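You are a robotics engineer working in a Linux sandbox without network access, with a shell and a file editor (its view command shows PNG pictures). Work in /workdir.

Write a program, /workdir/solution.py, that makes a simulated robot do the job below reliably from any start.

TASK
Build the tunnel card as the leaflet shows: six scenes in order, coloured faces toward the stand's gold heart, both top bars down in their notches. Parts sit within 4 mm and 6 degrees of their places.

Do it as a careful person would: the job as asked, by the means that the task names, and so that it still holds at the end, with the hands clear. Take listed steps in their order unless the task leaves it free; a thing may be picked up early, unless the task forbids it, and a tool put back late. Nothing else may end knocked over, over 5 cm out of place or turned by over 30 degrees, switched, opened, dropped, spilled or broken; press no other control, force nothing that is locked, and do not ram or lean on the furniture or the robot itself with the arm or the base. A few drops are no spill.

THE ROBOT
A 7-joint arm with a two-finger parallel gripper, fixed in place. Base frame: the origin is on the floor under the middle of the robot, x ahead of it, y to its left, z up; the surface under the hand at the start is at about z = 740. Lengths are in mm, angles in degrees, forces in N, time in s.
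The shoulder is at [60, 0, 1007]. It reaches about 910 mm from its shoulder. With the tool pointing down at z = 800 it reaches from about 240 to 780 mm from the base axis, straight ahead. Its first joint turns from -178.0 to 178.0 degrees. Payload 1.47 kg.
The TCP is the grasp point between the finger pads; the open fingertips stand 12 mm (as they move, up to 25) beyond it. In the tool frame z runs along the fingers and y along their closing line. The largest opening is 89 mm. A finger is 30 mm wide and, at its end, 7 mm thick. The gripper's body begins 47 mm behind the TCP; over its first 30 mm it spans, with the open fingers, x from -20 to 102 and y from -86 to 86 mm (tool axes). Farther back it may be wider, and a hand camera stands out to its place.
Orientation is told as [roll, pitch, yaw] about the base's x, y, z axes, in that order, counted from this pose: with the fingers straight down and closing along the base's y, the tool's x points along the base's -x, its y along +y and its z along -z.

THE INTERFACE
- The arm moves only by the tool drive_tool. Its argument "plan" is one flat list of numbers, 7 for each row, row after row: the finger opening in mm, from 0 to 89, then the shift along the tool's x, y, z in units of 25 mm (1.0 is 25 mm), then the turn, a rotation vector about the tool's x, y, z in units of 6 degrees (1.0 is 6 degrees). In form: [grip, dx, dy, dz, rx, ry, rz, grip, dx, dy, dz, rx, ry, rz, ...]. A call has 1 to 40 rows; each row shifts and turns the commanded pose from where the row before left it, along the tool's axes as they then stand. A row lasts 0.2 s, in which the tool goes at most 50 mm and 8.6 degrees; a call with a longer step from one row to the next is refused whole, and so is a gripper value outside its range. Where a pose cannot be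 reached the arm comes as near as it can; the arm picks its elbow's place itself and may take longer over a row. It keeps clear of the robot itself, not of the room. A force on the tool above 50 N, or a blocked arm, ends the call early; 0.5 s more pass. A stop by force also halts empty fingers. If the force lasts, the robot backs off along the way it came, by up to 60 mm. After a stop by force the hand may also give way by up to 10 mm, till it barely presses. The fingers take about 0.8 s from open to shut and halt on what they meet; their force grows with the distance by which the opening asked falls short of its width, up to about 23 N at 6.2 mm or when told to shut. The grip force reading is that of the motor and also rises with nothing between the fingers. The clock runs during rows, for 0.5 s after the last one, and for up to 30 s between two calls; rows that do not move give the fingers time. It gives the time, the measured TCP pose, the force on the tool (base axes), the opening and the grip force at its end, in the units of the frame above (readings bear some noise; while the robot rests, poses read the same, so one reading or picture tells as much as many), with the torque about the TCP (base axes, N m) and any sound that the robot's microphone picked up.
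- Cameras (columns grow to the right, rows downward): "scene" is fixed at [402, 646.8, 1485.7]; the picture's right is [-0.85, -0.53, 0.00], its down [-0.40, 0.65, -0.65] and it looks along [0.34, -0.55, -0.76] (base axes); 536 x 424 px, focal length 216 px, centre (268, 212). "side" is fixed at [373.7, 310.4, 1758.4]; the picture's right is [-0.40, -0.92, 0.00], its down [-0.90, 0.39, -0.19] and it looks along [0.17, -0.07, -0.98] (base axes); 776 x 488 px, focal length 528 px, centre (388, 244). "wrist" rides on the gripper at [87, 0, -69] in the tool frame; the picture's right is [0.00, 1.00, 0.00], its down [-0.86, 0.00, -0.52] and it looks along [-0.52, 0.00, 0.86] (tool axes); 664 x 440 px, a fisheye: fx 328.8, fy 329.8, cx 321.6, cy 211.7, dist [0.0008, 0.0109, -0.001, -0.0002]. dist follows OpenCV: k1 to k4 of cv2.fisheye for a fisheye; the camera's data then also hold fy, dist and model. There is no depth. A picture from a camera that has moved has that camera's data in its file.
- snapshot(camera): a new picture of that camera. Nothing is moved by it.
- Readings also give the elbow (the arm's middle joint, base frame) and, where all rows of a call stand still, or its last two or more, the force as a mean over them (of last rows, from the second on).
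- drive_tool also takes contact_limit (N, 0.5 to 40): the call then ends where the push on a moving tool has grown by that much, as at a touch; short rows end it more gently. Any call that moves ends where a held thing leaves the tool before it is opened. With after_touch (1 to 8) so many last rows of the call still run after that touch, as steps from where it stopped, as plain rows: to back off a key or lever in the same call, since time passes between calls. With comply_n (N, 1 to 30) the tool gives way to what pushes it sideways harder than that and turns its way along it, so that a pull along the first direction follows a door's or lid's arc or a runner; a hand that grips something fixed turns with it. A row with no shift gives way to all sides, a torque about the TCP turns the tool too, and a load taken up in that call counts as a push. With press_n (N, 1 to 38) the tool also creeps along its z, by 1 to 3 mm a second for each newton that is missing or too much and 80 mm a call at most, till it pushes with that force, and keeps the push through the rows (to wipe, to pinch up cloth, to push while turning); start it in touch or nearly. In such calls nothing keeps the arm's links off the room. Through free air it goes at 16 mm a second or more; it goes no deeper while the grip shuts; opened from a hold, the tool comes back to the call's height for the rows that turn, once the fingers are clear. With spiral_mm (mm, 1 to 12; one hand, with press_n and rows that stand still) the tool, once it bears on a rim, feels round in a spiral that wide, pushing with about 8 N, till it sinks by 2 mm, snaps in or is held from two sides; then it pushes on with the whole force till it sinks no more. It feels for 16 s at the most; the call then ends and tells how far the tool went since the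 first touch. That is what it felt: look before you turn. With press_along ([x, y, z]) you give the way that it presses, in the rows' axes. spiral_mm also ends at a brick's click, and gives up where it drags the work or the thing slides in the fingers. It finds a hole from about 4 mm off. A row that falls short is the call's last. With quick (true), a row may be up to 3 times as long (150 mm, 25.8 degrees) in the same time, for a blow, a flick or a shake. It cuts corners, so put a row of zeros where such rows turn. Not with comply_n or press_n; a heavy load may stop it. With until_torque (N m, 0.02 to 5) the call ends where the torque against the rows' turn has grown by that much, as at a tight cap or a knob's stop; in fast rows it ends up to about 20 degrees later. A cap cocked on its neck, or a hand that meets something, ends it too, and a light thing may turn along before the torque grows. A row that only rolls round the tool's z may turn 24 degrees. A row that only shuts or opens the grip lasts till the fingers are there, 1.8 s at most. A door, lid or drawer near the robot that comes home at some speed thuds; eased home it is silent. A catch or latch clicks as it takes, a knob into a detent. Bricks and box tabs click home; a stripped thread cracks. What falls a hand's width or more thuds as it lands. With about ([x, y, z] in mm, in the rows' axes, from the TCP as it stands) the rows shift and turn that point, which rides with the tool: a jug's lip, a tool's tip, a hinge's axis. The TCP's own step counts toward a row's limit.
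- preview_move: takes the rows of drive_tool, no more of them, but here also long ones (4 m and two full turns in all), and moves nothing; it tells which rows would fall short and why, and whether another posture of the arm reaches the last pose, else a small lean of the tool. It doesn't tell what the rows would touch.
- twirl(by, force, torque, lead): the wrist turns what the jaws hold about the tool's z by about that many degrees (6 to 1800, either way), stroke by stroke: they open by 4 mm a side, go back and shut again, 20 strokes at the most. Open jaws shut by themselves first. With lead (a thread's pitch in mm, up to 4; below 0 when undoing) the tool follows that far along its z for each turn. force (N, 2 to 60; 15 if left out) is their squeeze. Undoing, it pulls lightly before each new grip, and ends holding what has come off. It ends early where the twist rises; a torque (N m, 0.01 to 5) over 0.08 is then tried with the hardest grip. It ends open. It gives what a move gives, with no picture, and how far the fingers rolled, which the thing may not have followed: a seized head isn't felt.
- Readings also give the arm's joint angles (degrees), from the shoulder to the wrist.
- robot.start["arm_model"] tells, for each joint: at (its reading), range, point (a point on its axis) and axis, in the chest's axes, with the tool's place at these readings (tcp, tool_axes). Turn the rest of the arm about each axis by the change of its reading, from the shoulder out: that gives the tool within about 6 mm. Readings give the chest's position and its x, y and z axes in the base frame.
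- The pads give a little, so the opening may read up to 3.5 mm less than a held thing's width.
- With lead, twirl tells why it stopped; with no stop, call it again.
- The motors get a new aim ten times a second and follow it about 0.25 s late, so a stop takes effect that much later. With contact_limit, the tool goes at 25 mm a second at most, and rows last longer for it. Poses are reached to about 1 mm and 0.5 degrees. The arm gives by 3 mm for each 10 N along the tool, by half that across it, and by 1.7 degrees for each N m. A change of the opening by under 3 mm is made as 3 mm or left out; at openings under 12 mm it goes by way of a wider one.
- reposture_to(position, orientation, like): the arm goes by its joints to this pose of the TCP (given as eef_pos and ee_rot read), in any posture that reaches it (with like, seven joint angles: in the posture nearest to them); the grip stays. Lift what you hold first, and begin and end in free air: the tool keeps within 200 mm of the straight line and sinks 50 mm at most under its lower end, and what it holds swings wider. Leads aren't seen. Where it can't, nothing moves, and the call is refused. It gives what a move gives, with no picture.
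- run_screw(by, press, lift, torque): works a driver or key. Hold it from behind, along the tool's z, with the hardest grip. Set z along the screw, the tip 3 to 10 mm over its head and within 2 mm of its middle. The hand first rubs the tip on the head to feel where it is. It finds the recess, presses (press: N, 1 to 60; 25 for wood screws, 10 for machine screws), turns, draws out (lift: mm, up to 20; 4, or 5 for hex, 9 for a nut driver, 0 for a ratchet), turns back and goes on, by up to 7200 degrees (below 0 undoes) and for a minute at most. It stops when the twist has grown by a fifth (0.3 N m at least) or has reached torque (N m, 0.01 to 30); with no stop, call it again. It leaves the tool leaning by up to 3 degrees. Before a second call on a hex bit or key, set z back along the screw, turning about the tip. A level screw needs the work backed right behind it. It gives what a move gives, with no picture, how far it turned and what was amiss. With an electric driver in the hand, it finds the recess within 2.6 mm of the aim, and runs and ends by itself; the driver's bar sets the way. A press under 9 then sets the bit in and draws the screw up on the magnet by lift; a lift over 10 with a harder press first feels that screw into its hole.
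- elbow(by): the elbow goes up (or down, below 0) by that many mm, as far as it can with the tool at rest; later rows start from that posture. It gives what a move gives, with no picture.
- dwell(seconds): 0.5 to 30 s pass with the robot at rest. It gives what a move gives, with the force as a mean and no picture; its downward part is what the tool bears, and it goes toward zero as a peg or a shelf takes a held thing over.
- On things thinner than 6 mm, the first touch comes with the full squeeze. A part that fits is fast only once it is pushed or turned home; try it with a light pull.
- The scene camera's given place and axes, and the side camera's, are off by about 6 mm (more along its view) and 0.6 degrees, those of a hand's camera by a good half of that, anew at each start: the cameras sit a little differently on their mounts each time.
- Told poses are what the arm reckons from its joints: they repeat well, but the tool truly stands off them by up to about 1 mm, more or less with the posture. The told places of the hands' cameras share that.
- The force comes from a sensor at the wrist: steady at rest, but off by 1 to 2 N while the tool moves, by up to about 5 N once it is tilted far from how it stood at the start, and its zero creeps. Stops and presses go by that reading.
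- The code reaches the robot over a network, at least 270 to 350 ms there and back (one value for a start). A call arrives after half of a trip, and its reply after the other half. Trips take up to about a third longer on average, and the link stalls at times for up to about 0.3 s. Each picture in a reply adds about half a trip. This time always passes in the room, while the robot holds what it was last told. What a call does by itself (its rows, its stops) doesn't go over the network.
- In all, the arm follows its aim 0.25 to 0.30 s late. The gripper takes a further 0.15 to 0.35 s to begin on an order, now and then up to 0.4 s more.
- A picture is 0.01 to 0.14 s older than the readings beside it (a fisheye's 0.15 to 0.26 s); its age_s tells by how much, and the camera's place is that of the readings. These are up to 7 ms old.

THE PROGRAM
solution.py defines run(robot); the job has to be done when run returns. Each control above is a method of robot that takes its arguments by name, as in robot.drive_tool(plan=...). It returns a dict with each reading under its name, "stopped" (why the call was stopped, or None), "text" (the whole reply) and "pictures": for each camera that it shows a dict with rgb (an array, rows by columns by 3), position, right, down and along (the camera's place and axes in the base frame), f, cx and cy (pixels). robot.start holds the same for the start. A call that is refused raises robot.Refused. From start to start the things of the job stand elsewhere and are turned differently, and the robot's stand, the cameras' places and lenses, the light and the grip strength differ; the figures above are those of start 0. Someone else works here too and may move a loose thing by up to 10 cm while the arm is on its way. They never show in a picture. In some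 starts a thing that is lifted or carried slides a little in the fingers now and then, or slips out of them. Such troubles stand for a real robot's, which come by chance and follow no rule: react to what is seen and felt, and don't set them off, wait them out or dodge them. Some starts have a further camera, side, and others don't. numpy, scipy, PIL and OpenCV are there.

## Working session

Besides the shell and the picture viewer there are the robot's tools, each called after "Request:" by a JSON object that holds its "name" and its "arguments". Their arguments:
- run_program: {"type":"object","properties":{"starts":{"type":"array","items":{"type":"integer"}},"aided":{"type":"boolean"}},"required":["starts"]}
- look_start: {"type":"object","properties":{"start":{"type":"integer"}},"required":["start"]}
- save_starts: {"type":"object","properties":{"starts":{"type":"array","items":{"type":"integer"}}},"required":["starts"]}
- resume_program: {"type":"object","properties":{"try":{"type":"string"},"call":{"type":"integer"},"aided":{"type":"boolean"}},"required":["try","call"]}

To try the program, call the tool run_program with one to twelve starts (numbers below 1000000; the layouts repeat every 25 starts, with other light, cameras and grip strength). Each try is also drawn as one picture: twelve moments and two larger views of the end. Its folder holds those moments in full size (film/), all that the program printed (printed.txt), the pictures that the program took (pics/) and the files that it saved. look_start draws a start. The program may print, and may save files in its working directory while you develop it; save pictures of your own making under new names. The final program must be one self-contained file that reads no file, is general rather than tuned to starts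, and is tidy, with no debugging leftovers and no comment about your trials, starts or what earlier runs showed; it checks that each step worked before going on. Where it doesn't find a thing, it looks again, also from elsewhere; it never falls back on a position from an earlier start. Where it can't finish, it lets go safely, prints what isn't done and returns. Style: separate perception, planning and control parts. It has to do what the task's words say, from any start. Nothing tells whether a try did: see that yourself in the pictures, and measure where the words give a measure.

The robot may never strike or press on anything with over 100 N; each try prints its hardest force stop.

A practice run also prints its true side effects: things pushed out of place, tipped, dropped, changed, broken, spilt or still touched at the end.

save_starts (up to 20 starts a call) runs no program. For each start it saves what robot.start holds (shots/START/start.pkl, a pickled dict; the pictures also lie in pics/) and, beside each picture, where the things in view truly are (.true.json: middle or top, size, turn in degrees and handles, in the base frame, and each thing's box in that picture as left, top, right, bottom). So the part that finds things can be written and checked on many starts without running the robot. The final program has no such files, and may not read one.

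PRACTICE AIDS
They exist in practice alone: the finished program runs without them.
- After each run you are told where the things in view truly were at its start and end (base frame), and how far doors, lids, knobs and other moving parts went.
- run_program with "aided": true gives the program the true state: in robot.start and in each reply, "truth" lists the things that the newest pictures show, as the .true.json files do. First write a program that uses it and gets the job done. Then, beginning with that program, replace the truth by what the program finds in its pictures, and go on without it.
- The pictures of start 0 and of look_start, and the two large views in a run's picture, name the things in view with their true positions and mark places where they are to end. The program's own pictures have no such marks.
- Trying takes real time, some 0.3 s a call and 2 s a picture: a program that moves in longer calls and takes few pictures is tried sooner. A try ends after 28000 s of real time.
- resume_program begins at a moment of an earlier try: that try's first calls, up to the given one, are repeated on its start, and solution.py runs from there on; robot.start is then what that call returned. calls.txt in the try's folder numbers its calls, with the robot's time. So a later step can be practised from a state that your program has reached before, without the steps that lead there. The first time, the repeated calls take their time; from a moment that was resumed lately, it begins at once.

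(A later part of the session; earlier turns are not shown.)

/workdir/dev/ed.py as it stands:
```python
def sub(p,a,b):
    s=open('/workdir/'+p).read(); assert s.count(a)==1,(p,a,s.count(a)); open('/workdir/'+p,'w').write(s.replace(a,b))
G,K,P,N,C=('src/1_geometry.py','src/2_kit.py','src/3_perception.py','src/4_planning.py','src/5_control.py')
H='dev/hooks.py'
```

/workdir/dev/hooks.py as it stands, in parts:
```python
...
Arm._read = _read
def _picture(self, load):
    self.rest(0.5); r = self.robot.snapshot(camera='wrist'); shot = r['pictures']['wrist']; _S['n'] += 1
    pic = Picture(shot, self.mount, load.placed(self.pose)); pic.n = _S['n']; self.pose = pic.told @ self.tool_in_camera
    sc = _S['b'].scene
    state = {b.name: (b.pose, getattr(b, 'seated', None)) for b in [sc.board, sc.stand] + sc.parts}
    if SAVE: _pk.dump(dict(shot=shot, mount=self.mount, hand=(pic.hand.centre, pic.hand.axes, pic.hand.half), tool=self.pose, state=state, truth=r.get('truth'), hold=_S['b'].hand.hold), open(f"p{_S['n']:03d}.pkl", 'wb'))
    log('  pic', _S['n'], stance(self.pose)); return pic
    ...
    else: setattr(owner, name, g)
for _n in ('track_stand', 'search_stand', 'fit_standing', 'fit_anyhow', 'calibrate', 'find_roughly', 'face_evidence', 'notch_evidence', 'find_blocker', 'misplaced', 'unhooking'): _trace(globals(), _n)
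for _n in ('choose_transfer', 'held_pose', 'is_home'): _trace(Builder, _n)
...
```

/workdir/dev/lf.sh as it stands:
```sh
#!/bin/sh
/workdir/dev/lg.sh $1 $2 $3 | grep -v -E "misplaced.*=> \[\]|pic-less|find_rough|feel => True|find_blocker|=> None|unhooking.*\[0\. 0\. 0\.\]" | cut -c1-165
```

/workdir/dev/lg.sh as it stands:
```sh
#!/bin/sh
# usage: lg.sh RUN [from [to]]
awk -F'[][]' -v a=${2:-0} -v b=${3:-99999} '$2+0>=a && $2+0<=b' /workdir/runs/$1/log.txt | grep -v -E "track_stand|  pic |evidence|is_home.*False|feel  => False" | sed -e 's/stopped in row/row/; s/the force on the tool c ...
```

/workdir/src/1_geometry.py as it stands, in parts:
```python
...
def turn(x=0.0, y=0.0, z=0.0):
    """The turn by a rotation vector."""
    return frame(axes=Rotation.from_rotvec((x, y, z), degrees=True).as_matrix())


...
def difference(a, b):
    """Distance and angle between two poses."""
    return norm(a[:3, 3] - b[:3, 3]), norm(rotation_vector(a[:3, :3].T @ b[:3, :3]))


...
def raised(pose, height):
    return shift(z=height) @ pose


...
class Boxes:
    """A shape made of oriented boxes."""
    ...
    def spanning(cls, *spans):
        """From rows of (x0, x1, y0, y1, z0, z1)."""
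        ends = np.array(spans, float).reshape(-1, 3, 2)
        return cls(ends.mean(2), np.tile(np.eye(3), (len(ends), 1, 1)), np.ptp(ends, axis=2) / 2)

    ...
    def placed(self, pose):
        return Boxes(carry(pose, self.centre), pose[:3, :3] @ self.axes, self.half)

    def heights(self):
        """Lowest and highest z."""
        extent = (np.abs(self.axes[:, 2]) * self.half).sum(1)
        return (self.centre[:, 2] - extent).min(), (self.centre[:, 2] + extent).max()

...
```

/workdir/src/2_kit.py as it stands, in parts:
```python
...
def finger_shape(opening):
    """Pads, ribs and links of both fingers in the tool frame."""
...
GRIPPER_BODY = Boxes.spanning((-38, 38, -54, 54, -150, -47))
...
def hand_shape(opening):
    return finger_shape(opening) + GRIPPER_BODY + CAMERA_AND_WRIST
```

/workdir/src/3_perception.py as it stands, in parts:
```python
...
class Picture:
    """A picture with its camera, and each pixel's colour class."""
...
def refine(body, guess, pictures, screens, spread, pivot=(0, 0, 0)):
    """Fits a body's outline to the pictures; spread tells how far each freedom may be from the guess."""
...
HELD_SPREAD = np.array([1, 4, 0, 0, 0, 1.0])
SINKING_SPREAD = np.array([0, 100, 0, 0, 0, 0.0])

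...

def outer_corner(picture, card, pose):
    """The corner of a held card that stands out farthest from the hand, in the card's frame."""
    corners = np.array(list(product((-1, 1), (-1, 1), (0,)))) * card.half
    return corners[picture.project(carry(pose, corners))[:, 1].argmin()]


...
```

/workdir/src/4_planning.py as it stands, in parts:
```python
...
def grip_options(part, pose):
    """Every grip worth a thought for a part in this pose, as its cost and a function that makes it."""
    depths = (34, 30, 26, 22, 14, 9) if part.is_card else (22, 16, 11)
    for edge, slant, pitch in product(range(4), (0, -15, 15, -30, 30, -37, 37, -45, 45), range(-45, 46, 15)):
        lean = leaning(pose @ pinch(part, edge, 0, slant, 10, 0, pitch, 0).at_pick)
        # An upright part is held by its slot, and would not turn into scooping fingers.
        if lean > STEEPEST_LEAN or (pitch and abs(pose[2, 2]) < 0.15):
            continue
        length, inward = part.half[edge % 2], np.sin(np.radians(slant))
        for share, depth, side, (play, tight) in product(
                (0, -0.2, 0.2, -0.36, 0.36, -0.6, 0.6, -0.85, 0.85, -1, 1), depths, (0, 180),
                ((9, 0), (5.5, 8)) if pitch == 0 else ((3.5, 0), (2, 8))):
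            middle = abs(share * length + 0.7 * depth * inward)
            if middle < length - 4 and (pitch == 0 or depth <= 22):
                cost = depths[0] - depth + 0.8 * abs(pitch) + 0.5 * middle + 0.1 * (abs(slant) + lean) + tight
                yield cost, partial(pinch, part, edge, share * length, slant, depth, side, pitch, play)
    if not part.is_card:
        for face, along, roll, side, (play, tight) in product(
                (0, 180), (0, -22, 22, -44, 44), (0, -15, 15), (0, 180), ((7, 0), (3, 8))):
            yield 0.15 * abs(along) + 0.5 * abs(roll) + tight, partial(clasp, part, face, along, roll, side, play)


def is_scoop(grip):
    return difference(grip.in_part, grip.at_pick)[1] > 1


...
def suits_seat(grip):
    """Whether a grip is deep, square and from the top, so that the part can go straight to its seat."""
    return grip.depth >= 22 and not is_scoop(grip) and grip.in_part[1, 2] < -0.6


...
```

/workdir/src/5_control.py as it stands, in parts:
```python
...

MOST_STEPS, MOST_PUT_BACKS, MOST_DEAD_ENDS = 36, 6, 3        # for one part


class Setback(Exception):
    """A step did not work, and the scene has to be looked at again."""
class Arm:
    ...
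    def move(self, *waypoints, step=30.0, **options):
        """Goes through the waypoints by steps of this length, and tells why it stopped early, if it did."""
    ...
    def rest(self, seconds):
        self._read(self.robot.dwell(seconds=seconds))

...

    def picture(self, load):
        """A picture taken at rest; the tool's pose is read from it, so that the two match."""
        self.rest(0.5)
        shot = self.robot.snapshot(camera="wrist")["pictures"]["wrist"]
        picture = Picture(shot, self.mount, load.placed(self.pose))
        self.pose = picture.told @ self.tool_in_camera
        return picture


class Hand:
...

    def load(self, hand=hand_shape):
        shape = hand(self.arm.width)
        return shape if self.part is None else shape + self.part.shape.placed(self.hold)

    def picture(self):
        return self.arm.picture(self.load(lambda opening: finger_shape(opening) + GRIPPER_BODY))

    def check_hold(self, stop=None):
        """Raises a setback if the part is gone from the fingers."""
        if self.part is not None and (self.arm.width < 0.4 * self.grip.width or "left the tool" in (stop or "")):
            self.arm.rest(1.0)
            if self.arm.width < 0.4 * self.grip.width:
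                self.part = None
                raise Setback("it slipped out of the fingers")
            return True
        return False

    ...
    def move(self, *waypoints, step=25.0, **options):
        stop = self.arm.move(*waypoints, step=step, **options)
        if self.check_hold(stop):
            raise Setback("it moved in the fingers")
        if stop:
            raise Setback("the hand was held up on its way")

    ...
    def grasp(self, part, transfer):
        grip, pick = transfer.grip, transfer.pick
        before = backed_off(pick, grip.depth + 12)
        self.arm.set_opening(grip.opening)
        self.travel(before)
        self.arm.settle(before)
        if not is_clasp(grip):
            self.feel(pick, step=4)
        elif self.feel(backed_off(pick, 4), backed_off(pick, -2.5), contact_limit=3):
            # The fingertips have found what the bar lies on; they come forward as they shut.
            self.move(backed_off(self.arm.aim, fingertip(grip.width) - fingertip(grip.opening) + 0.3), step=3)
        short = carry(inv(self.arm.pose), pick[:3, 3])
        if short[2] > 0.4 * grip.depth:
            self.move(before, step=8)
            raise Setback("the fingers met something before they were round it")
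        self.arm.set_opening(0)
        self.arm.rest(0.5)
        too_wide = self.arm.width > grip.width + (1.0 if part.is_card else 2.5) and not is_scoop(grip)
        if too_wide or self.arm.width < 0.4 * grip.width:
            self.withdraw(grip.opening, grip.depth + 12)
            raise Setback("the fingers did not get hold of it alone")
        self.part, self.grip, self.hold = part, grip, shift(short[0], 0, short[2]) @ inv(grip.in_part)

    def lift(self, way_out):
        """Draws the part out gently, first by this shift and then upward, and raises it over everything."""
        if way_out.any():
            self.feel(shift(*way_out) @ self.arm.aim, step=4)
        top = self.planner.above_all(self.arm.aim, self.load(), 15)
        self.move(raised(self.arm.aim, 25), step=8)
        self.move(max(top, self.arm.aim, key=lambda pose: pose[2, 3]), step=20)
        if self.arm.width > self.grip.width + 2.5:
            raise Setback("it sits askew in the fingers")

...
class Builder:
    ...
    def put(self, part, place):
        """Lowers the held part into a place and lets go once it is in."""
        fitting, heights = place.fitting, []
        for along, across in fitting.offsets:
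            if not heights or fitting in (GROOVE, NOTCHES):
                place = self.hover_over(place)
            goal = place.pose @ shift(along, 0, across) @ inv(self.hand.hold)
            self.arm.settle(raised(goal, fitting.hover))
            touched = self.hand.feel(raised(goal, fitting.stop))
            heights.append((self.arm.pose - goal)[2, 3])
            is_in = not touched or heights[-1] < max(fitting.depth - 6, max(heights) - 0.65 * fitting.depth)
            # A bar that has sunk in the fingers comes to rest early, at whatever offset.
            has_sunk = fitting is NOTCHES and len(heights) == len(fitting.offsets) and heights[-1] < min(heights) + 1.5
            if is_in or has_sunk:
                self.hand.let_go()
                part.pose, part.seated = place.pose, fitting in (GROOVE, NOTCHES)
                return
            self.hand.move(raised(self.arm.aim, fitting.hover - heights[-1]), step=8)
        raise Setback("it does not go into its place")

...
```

```bash
cd /workdir; python - <<'E'
exec(open('dev/ed.py').read())
sub(P,'''def outer_corner(picture''','''def fit_held_bar(picture, bar, pose):
    """The pose of a bar held upright, from how wide it shows; small changes are not told from noise."""
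    fit = refine(bar, pose, [picture], Boxes.spanning(), HELD_BAR_SPREAD)
    distance, angle = difference(fit.pose, pose)
    return fit.pose if fit.hits >= 20 and (distance > 6 or angle > 4) else pose


def outer_corner(picture''')
sub(P,'''SINKING_SPREAD =''','''HELD_BAR_SPREAD = np.array([0.5, 10, 0.3, 0.1, 0.1, 5.0])
SINKING_SPREAD =''')
sub(C,'''    def picture(self, load):''','''    def picture(self):''')
sub(C,'''        picture = Picture(shot, self.mount, load.placed(self.pose))''','''        picture = Picture(shot, self.mount, (finger_shape(self.width) + GRIPPER_BODY).placed(self.pose))''')
sub(C,'''    def load(self, hand=hand_shape):
        shape = hand(self.arm.width)''','''    def load(self):
        shape = hand_shape(self.arm.width)''')
sub(C,'''        return self.arm.picture(self.load(lambda opening: finger_shape(opening) + GRIPPER_BODY))
''','''        """A picture in which what is held counts as part of the hand; it also shows how a bar hangs by now."""
        picture = self.arm.picture()
        if self.part is not None:
            if not self.part.is_card and suits_seat(self.grip):
                self.hold = inv(self.arm.pose) @ fit_held_bar(picture, self.part, self.arm.pose @ self.hold)
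            picture.hand += self.part.shape.placed(self.arm.pose @ self.hold)
        return picture
''')
sub(C,'''        """Raises a setback if the part is gone from the fingers."""
        if self.part is not None and (self.arm.width < 0.4 * self.grip.width or "left the tool" in (stop or "")):
            self.arm.rest(1.0)
            if self.arm.width < 0.4 * self.grip.width:''','''        """Tells whether the part has moved in the fingers, and raises a setback if it is gone."""
        if self.part is not None and (self.arm.width < SHUT or "left the tool" in (stop or "")):
            self.arm.rest(1.5)
            if self.arm.width < SHUT:''')
sub(C,'''# for one part
''','''# for one part
SHUT = 0.8                                # fingers that are closer than this hold nothing
''')
sub(C,'''        too_wide = self.arm.width > grip.width + (1.0 if part.is_card else 2.5) and not is_scoop(grip)
        if too_wide or self.arm.width < 0.4 * grip.width:''','''        too_wide = self.arm.width > grip.width + (1.0 if part.is_card else 2.5) and not is_scoop(grip)
        if too_wide or self.arm.width < max(SHUT, grip.width - 3):''')
sub(C,'''        if self.arm.width > self.grip.width + 2.5:
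            raise Setback("it sits askew''','''        if abs(self.arm.width - self.grip.width) > 3:
            raise Setback("it sits askew''')
sub(C,'''            self.hand.move(raised(self.arm.aim, fitting.hover - heights[-1]), step=8)
        raise''','''            self.hand.move(raised(self.arm.aim, max(fitting.hover - heights[-1], 10)), step=8)
        # A touch above the rim shows that the part hangs lower than believed.
        self.hand.hold = inv(self.arm.pose) @ raised(self.arm.pose @ self.hand.hold, min(fitting.depth - max(heights), 0))
        raise''')
sub(N,'''                (0, 180), (0, -22, 22, -44, 44), (0, -15, 15), (0, 180), ((7, 0), (3, 8))):
            yield 0.15 * abs(along) + 0.5 * abs(roll) + tight, partial(clasp, part, face, along, roll, side, play)
''','''                (0, 180), (0, -22, 22, -44, 44), (0, -10, 10), (0, 180), ((7, 0), (3, 8))):
            # Fingers that close on a slope would rise over the bar's lower edge.
            if abs((pose @ turn(x=face + roll))[2, 1]) < 0.2:
                yield 0.15 * abs(along) + 0.5 * abs(roll) + tight, partial(clasp, part, face, along, roll, side, play)
''')
sub(H,'''def _picture(self, load):''','''def _picture(self):''')
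sub(H,'''pic = Picture(shot, self.mount, load.placed(self.pose))''','''pic = Picture(shot, self.mount, (finger_shape(self.width) + GRIPPER_BODY).placed(self.pose))''')
sub(H,"'unhooking')","'unhooking', 'fit_held_bar')")
E
f() { dev/lf.sh $1 $2 $3 | grep -v held_pose; }; for r in 129 126 133; do grep PRINT runs/029_start$r/log.txt | grep -E "held up|well enough" | cut -c1-100; done; f 029_start135 172 400 | head -14
```

```text
[ 727.4] PRINT window card: the hand was held up on its way
[ 906.1] PRINT right bar: the hand was held up on its way
[ 962.5] PRINT cottage card: it is not seen well enough
[ 172.3] PRINT mountain card: it slipped out of the fingers
[ 176.4] fit_standing mountain card [p18] => Fit([563.4 415.5 800.9 67.7 -68. -70.3] hits 0 miss 119 doubt 6.00) 
[ 181.2] fit_standing mountain card [p18,p19] => Fit([563.4 415.5 800.9 67.7 -68. -70.3] hits 0 miss 245 doubt 6.00) 
[ 233.3] fit_anyhow mountain card [p23,p24,p25,p26] => Fit([ 509.9 417.8 771.1 126.2 -122.7 21. ] hits 582 miss 10 doubt 0.17) (2.8s)
[ 233.3] choose_transfer mountain card => T(depth 14 open 17 scoop 30 at [79.7 60.2] pick [451.9 340.8 787.8 144.3 -45.5 -36. ] -> hover 40 [561.7 416. 800.8 69.3 -6
[ 260.9] grasp width 8.7
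[ 285.8] stop [561.9 337.2 861.8 89.9 0.1 -44.9] row 24: touch [0.2, 0.0, 0.1] w 1.9
[ 297.7] fit_standing mountain card [p27] => Fit([561.7 419.8 801. 69.2 -69.5 -69.4] hits 121 miss 1 doubt 0.46) 
[ 297.7] PRINT mountain card: no way to take it is found
[ 322.0] fit_standing mountain card [p28] => Fit([561.4 419.5 801.1 69.2 -69.4 -69.3] hits 95 miss 1 doubt 0.46) 
[ 322.0] choose_transfer mountain card => T(depth 34 open 20 scoop 0 at [ 0. 43.3] pick [561.4 419.5 844.4 89.9 0. 0.1] -> hover 44 [665.6 190.9 822.8 69.3 -69.3 -69
[ 336.5] grasp width 1.6
[ 368.0] stop [664.9 191.4 866.5 90. -0. 0.1] row 27: touch [-0.2, 0.2, 0.6] w 1.6
[ 383.4] fit_standing mountain card [p33,p34] => Fit([664.8 191.4 823.2 68.4 -70.2 -69. ] hits 146 miss 4 doubt 0.93) 
```

```bash
cd /workdir && cat mk.sh && wc -l src/*.py && cat src/1_geometry.py src/2_kit.py
```

```text
#!/bin/sh
# usage: mk.sh [extra dev files]; without arguments the plain program
cd /workdir; cat src/[0-9]_*.py "$@" > solution.py; python -m py_compile solution.py && wc -l solution.py; rm -rf __pycache__
  153 src/1_geometry.py
  179 src/2_kit.py
  496 src/3_perception.py
  372 src/4_planning.py
  558 src/5_control.py
 1758 total
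"""Builds the tunnel card: six scenes into the stand's grooves, then two bars into their notches.

The file has five parts: geometry, the kit, perception, planning and control.
Lengths are in mm, angles in degrees, and a pose is a 4 x 4 matrix.
"""
import heapq
from collections import namedtuple
from contextlib import suppress
from functools import partial
from itertools import islice, product, takewhile

import cv2
import numpy as np
from numpy.linalg import inv, norm
from scipy.optimize import least_squares, linear_sum_assignment
from scipy.spatial.transform import Rotation

# ======================================================================================
# Geometry
# ======================================================================================

X, Y, Z = np.eye(3)


def frame(position=(0, 0, 0), axes=np.eye(3)):
    pose = np.eye(4)
    pose[:3, :3], pose[:3, 3] = axes, position
    return pose


def shift(x=0.0, y=0.0, z=0.0):
    return frame((x, y, z))


def turn(x=0.0, y=0.0, z=0.0):
    """The turn by a rotation vector."""
    return frame(axes=Rotation.from_rotvec((x, y, z), degrees=True).as_matrix())


def motion(six):
    """The pose made of a shift and a rotation vector."""
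    return shift(*six[:3]) @ turn(*six[3:])


def rotation_vector(axes):
    return Rotation.from_matrix(axes).as_rotvec(degrees=True)


def difference(a, b):
    """Distance and angle between two poses."""
    return norm(a[:3, 3] - b[:3, 3]), norm(rotation_vector(a[:3, :3].T @ b[:3, :3]))


def carry(pose, points):
    return np.asarray(points, float) @ pose[:3, :3].T + pose[:3, 3]


def unit(vectors):
    return vectors / (norm(vectors, axis=-1, keepdims=True) + 1e-12)


def angle_between(a, b):
    return np.degrees(np.arccos(np.clip(unit(a) @ unit(b), -1, 1)))


def bearing(vector):
    return np.degrees(np.arctan2(vector[1], vector[0]))


def raised(pose, height):
    return shift(z=height) @ pose


def halfway(a, b):
    return shift(*(b - a)[:3, 3] / 2) @ a @ turn(*rotation_vector(a[:3, :3].T @ b[:3, :3]) / 2)


def interpolate(start, goal, step, angle):
    """Evenly spaced poses after start, up to and including goal."""
    way = goal[:3, 3] - start[:3, 3]
    spin = rotation_vector(start[:3, :3].T @ goal[:3, :3])
    count = int(max(1, np.ceil(norm(way) / step), np.ceil(norm(spin) / angle)))
    return [shift(*way * part) @ start @ turn(*spin * part) for part in np.arange(1, count + 1) / count]


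class Boxes:
    """A shape made of oriented boxes."""

    def __init__(self, centre, axes, half):
        self.centre, self.axes, self.half = centre, axes, half

    @classmethod
    def spanning(cls, *spans):
        """From rows of (x0, x1, y0, y1, z0, z1)."""
        ends = np.array(spans, float).reshape(-1, 3, 2)
        return cls(ends.mean(2), np.tile(np.eye(3), (len(ends), 1, 1)), np.ptp(ends, axis=2) / 2)

    @classmethod
    def joined(cls, shapes):
        shapes = list(shapes) or [cls.spanning()]
        return cls(*(np.concatenate([getattr(shape, name) for shape in shapes])
                     for name in ("centre", "axes", "half")))

    def __add__(self, other):
        return Boxes.joined([self, other])

    def placed(self, pose):
        return Boxes(carry(pose, self.centre), pose[:3, :3] @ self.axes, self.half)

    def heights(self):
        """Lowest and highest z."""
        extent = (np.abs(self.axes[:, 2]) * self.half).sum(1)
        return (self.centre[:, 2] - extent).min(), (self.centre[:, 2] + extent).max()

    def gap(self, other):
        """Least distance to another shape, by separating axes; negative where they overlap."""
        offset = other.centre[None] - self.centre[:, None]
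        rough = np.abs(np.einsum("mnk,nkj->mnj", offset, other.axes)) - other.half
        rough = rough.max(2) - norm(self.half, axis=1)[:, None]
        i, j = np.nonzero(rough < 20)
        if not len(i):
            return 20.0
        mine, theirs = self.axes[i].transpose(0, 2, 1), other.axes[j].transpose(0, 2, 1)
        crossed = np.cross(mine[:, :, None], theirs[:, None]).reshape(-1, 9, 3)
        tests = unit(np.concatenate([mine, theirs, crossed + 1e-6 * mine[:, :1]], axis=1))
        apart = (np.abs(tests @ offset[i, j, :, None]) - np.abs(tests @ self.axes[i]) @ self.half[i, :, None]
                 - np.abs(tests @ other.axes[j]) @ other.half[j, :, None])
        return min(20.0, apart.max(1).min())

    def crossed(self, eye, points, margin=0.0, beyond=False):
        """Which lines of sight to these points (or on beyond them) meet the shape."""
        met = np.zeros(len(points), bool)
        for centre, axes, half in zip(self.centre, self.axes, self.half + margin):
            origin, ways = (eye - centre) @ axes, (points - eye) @ axes + 1e-9
            near, far = (-half - origin) / ways, (half - origin) / ways
            enters, leaves = np.minimum(near, far).max(1), np.maximum(near, far).min(1)
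            met |= (leaves > np.maximum(enters, 0)) & (beyond | (enters < 1))
        return met

    def edge_samples(self, spacing):
        """Points along all edges, and the edges' directions."""
        points, directions = [], []
        for centre, axes, half in zip(self.centre, self.axes, self.half):
            for k, a, b in product(range(3), (-1, 1), (-1, 1)):
                count = min(int((2 * half[k] - 4) // spacing) + 1, 45)
                if count > 0:
                    local = np.tile(np.roll([0, a, b], k) * half, (count, 1))
                    local[:, k] = ((np.arange(count) + 0.5) / count * 2 - 1) * (half[k] - 1)
                    points.append(centre + local @ axes.T)
                    directions.append(np.tile(axes[:, k], (count, 1)))
        return np.vstack(points), np.vstack(directions)


# ======================================================================================
# The kit and the hand
# ======================================================================================

TABLE_HEIGHT = 740.0
BOARD_THICKNESS = 9.0
BOARD_HALF = np.array([165.0, 380.0])
TABLE_FRONT = -190.0                      # along the board's x, which points away from the robot
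RAIL_HEIGHT = 16.0
RACKS = (-225.0, 225.0)                   # along the board's y
RACK_SLOTS = (-10.0, 35.0, 80.0)          # along the board's x
BAR_HOLDERS = ((-85.0, -88.0), (-85.0, 88.0))
BOARD_LABEL = Boxes.spanning((-164, -124, 247, 369, -1, 1))

STAND_FLOOR, STAND_WALL = 22.0, 52.0      # heights; the stand's x points away from its heart
GROOVE_PITCH = 22.0
HEART = np.array([-74.0, 0.0, 13.0])
NOTCH_OFFSET = 45.0
CARD_SIZE, BAR_SIZE = (144.0, 105.0, 2.0), (136.0, 32.0, 6.0)
BAR_ABOVE_CARDS = 13.0
WOOD = ("timber", "walnut")
LEAFLET_ORDER = (("sky", "navy"), ("mountain", "purple"), ("forest", "green"),
                 ("cottage", "red"), ("garden", "pink"), ("window", "yellow"))

# A plate's x runs along its long side, its y to its top edge, its z out of its coloured face.
FACING_FRONT = frame(axes=np.column_stack([-Y, Z, -X]))


class Body:
    """A rigid thing: its shape, the colours it shows and where it is believed to be."""

    def __init__(self, name, shape, colours, pose=None):
        self.name, self.shape, self.colours, self.pose = name, shape, colours, pose
        self.edges = shape.edge_samples(4.0)

    @property
    def boxes(self):
        return self.shape.placed(self.pose)

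    def colours_from(self, eye):
        """The colours it shows to an eye given in its own frame."""
        return self.colours

    def solid_points(self):
        """Points sure to be material."""
        return self.edges[0][::12]


class Plate(Body):
    """A scene card or a top bar, with its seat in the stand's frame."""

    def __init__(self, name, size, colours, seat):
        self.half = np.array(size) / 2
        super().__init__(name, Boxes.spanning(np.outer(self.half, (-1, 1))), colours)
        self.is_card = size == CARD_SIZE
        self.seat = seat
        self.seated = False       # put into its seat, so that it goes along with the stand
        self.verified = False     # and seen there
        if not self.is_card:
            # A bar's notches are flared, so that its lower edge is straight only at the teeth between them.
            x, y, _ = self.edges[0].T
            straight = (y > 0.5 - self.half[1]) | (np.abs(x - GROOVE_PITCH * np.round(x / GROOVE_PITCH)) < 3.5)
            self.edges = tuple(values[straight] for values in self.edges)

    def colours_from(self, eye):
        return self.colours + (("grey",) if self.is_card and eye[2] < 0 else ())

    def standing(self, place):
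        """Its pose upright on a place, facing that place's -x."""
        return place @ shift(z=self.half[1]) @ FACING_FRONT

    def solid_points(self):
        """Points sure to be material: a card's frame, or a bar's back."""
        w, h = self.half[:2]
        rows = (h - 11, h - 17, 4 - h, 14 - h) if self.is_card else (h - 3, h - 11, h - 18)
        points = [(u, v, 0) for u in np.linspace(3 - w, w - 3, 11) for v in rows]
        return np.array(points + [(u, v, 0) for u in (3 - w, w - 3) for v in np.linspace(3 - h, h - 3, 7)])

    def notch_points(self):
        """Points inside its notches."""
        if self.is_card:
            return np.array([(side * NOTCH_OFFSET + u, self.half[1] - v, 0)
                             for side, u, v in product((-1, 1), (-1.5, 0, 1.5), (2, 3.5, 5))])
        return np.array([((k - 2.5) * GROOVE_PITCH, v - self.half[1], 0) for k in range(6) for v in (1.5, 3)])


class Scene:
    """Everything on the table, as far as it is known."""

    def __init__(self):
        (depth, length), top = BOARD_HALF, -BOARD_THICKNESS
        wood = WOOD + ("grey",)
        self.board = Body("board", Boxes.spanning((-depth, depth, -length, length, top, 0)), ("teal",))
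        rails = [(-27.5, 97.5, y + side - 7, y + side + 7, 0, RAIL_HEIGHT) for y in RACKS for side in (-45, 45)]
        holders = [(x + a - 3, x + a + 3, y + b - 8, y + b + 8, 0, 12)
                   for (x, y), a, b in product(BAR_HOLDERS, (-6.3, 6.3), (-44, 44))]
        self.fixtures = Body("racks", Boxes.spanning(*rails, *holders), wood)
        self.stand = Body("stand", Boxes.spanning((-74, 74, -84, 84, 0, STAND_FLOOR),
                                                  (-74, 74, 66, 84, STAND_FLOOR, STAND_WALL),
                                                  (-74, 74, -84, -66, STAND_FLOOR, STAND_WALL)), wood)
        card_top = STAND_FLOOR + CARD_SIZE[1]
        self.cards = [Plate(name + " card", CARD_SIZE, (colour,),
                            shift((2.5 - k) * GROOVE_PITCH, 0, card_top - CARD_SIZE[1] / 2) @ FACING_FRONT)
                      for k, (name, colour) in enumerate(LEAFLET_ORDER)]
        self.bars = [Plate(name + " bar", BAR_SIZE, WOOD,
                           shift(0, side * NOTCH_OFFSET, card_top + BAR_ABOVE_CARDS - BAR_SIZE[1] / 2)
                           @ turn(z=90) @ FACING_FRONT)
                     for name, side in (("right", -1), ("left", 1))]
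        self.parts = self.cards + self.bars
        self.table = Boxes.spanning((TABLE_FRONT, 600, -900, 900, top - 40, top))
        # The hand stays in front of the leaflet, which leans back behind the board, and near the board's ends.
        leaflet = Boxes.spanning((0, 200, -320, 320, 0, 300)).placed(shift(depth + 22, 0, top) @ turn(y=19))
        self.bounds = leaflet + Boxes.spanning((-400, 600, -900, -length - 290, -50, 600),
                                               (-400, 600, length + 290, 900, -50, 600))

    @property
    def level(self):
        """Height of the board's top."""
        return self.board.pose[2, 3]

    def set_board(self, pose):
        self.board.pose = self.fixtures.pose = pose

    def slots(self):
        return [self.cards[0].standing(self.board.pose @ shift(x, y)) for x, y in product(RACK_SLOTS, RACKS)]

    def lay_out(self):
        """Assumes the kit as it comes: the bars in their holders, a card in each slot."""
        for card, slot in zip(self.cards, self.slots()):
            card.pose = slot
        for bar, holder in zip(self.bars, BAR_HOLDERS):
            bar.pose = bar.standing(self.board.pose @ shift(*holder))

    def set_stand(self, pose):
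        """Seated parts go along with the stand."""
        for part in self.parts:
            if part.seated:
                part.pose = pose @ inv(self.stand.pose) @ part.pose
        self.stand.pose = pose

    def things(self, without=()):
        """The boxes of all that stands on the board."""
        return Boxes.joined(body.boxes for body in [self.fixtures, self.stand] + self.parts
                            if body.pose is not None and body not in without)

    def obstacles(self, without=()):
        return self.things(without) + (self.board.shape + self.table + self.bounds).placed(self.board.pose)


TOOL_DOWN = frame(axes=np.diag([-1.0, 1.0, -1.0]))


def fingertip(opening):
    """How far the fingertips stand beyond the TCP: the fingers swing on links of 55 mm."""
    return np.sqrt(55.0 ** 2 - (opening / 2 - 8.2) ** 2) - 29.7


def finger_shape(opening):
    """Pads, ribs and links of both fingers in the tool frame."""
    # Half width; from and to outward of the pad's face; from and to along z from the tip.
    pieces = ((16, 0, 6.5, -42, 0), (8, 6.5, 13.5, -45, -10), (19, 3, 20, -100, -39),
              (8, 20, 33, -70, -51), (8, 33, 52, -110, -58))
    face, tip = opening / 2, fingertip(opening)
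    return Boxes.spanning(*[(-width, width, side * (face + a), side * (face + b), tip + c, tip + d)
                            for width, a, b, c, d in pieces for side in (-1, 1)])


def between_fingers(opening):
    return Boxes.spanning((-16, 16, -opening / 2, opening / 2, fingertip(opening) - 42, fingertip(opening)))


GRIPPER_BODY = Boxes.spanning((-38, 38, -54, 54, -150, -47))
CAMERA_AND_WRIST = Boxes.spanning((38, 104, -26, 26, -110, -47), (-52, 52, -52, 52, -280, -150))


def hand_shape(opening):
    return finger_shape(opening) + GRIPPER_BODY + CAMERA_AND_WRIST
```

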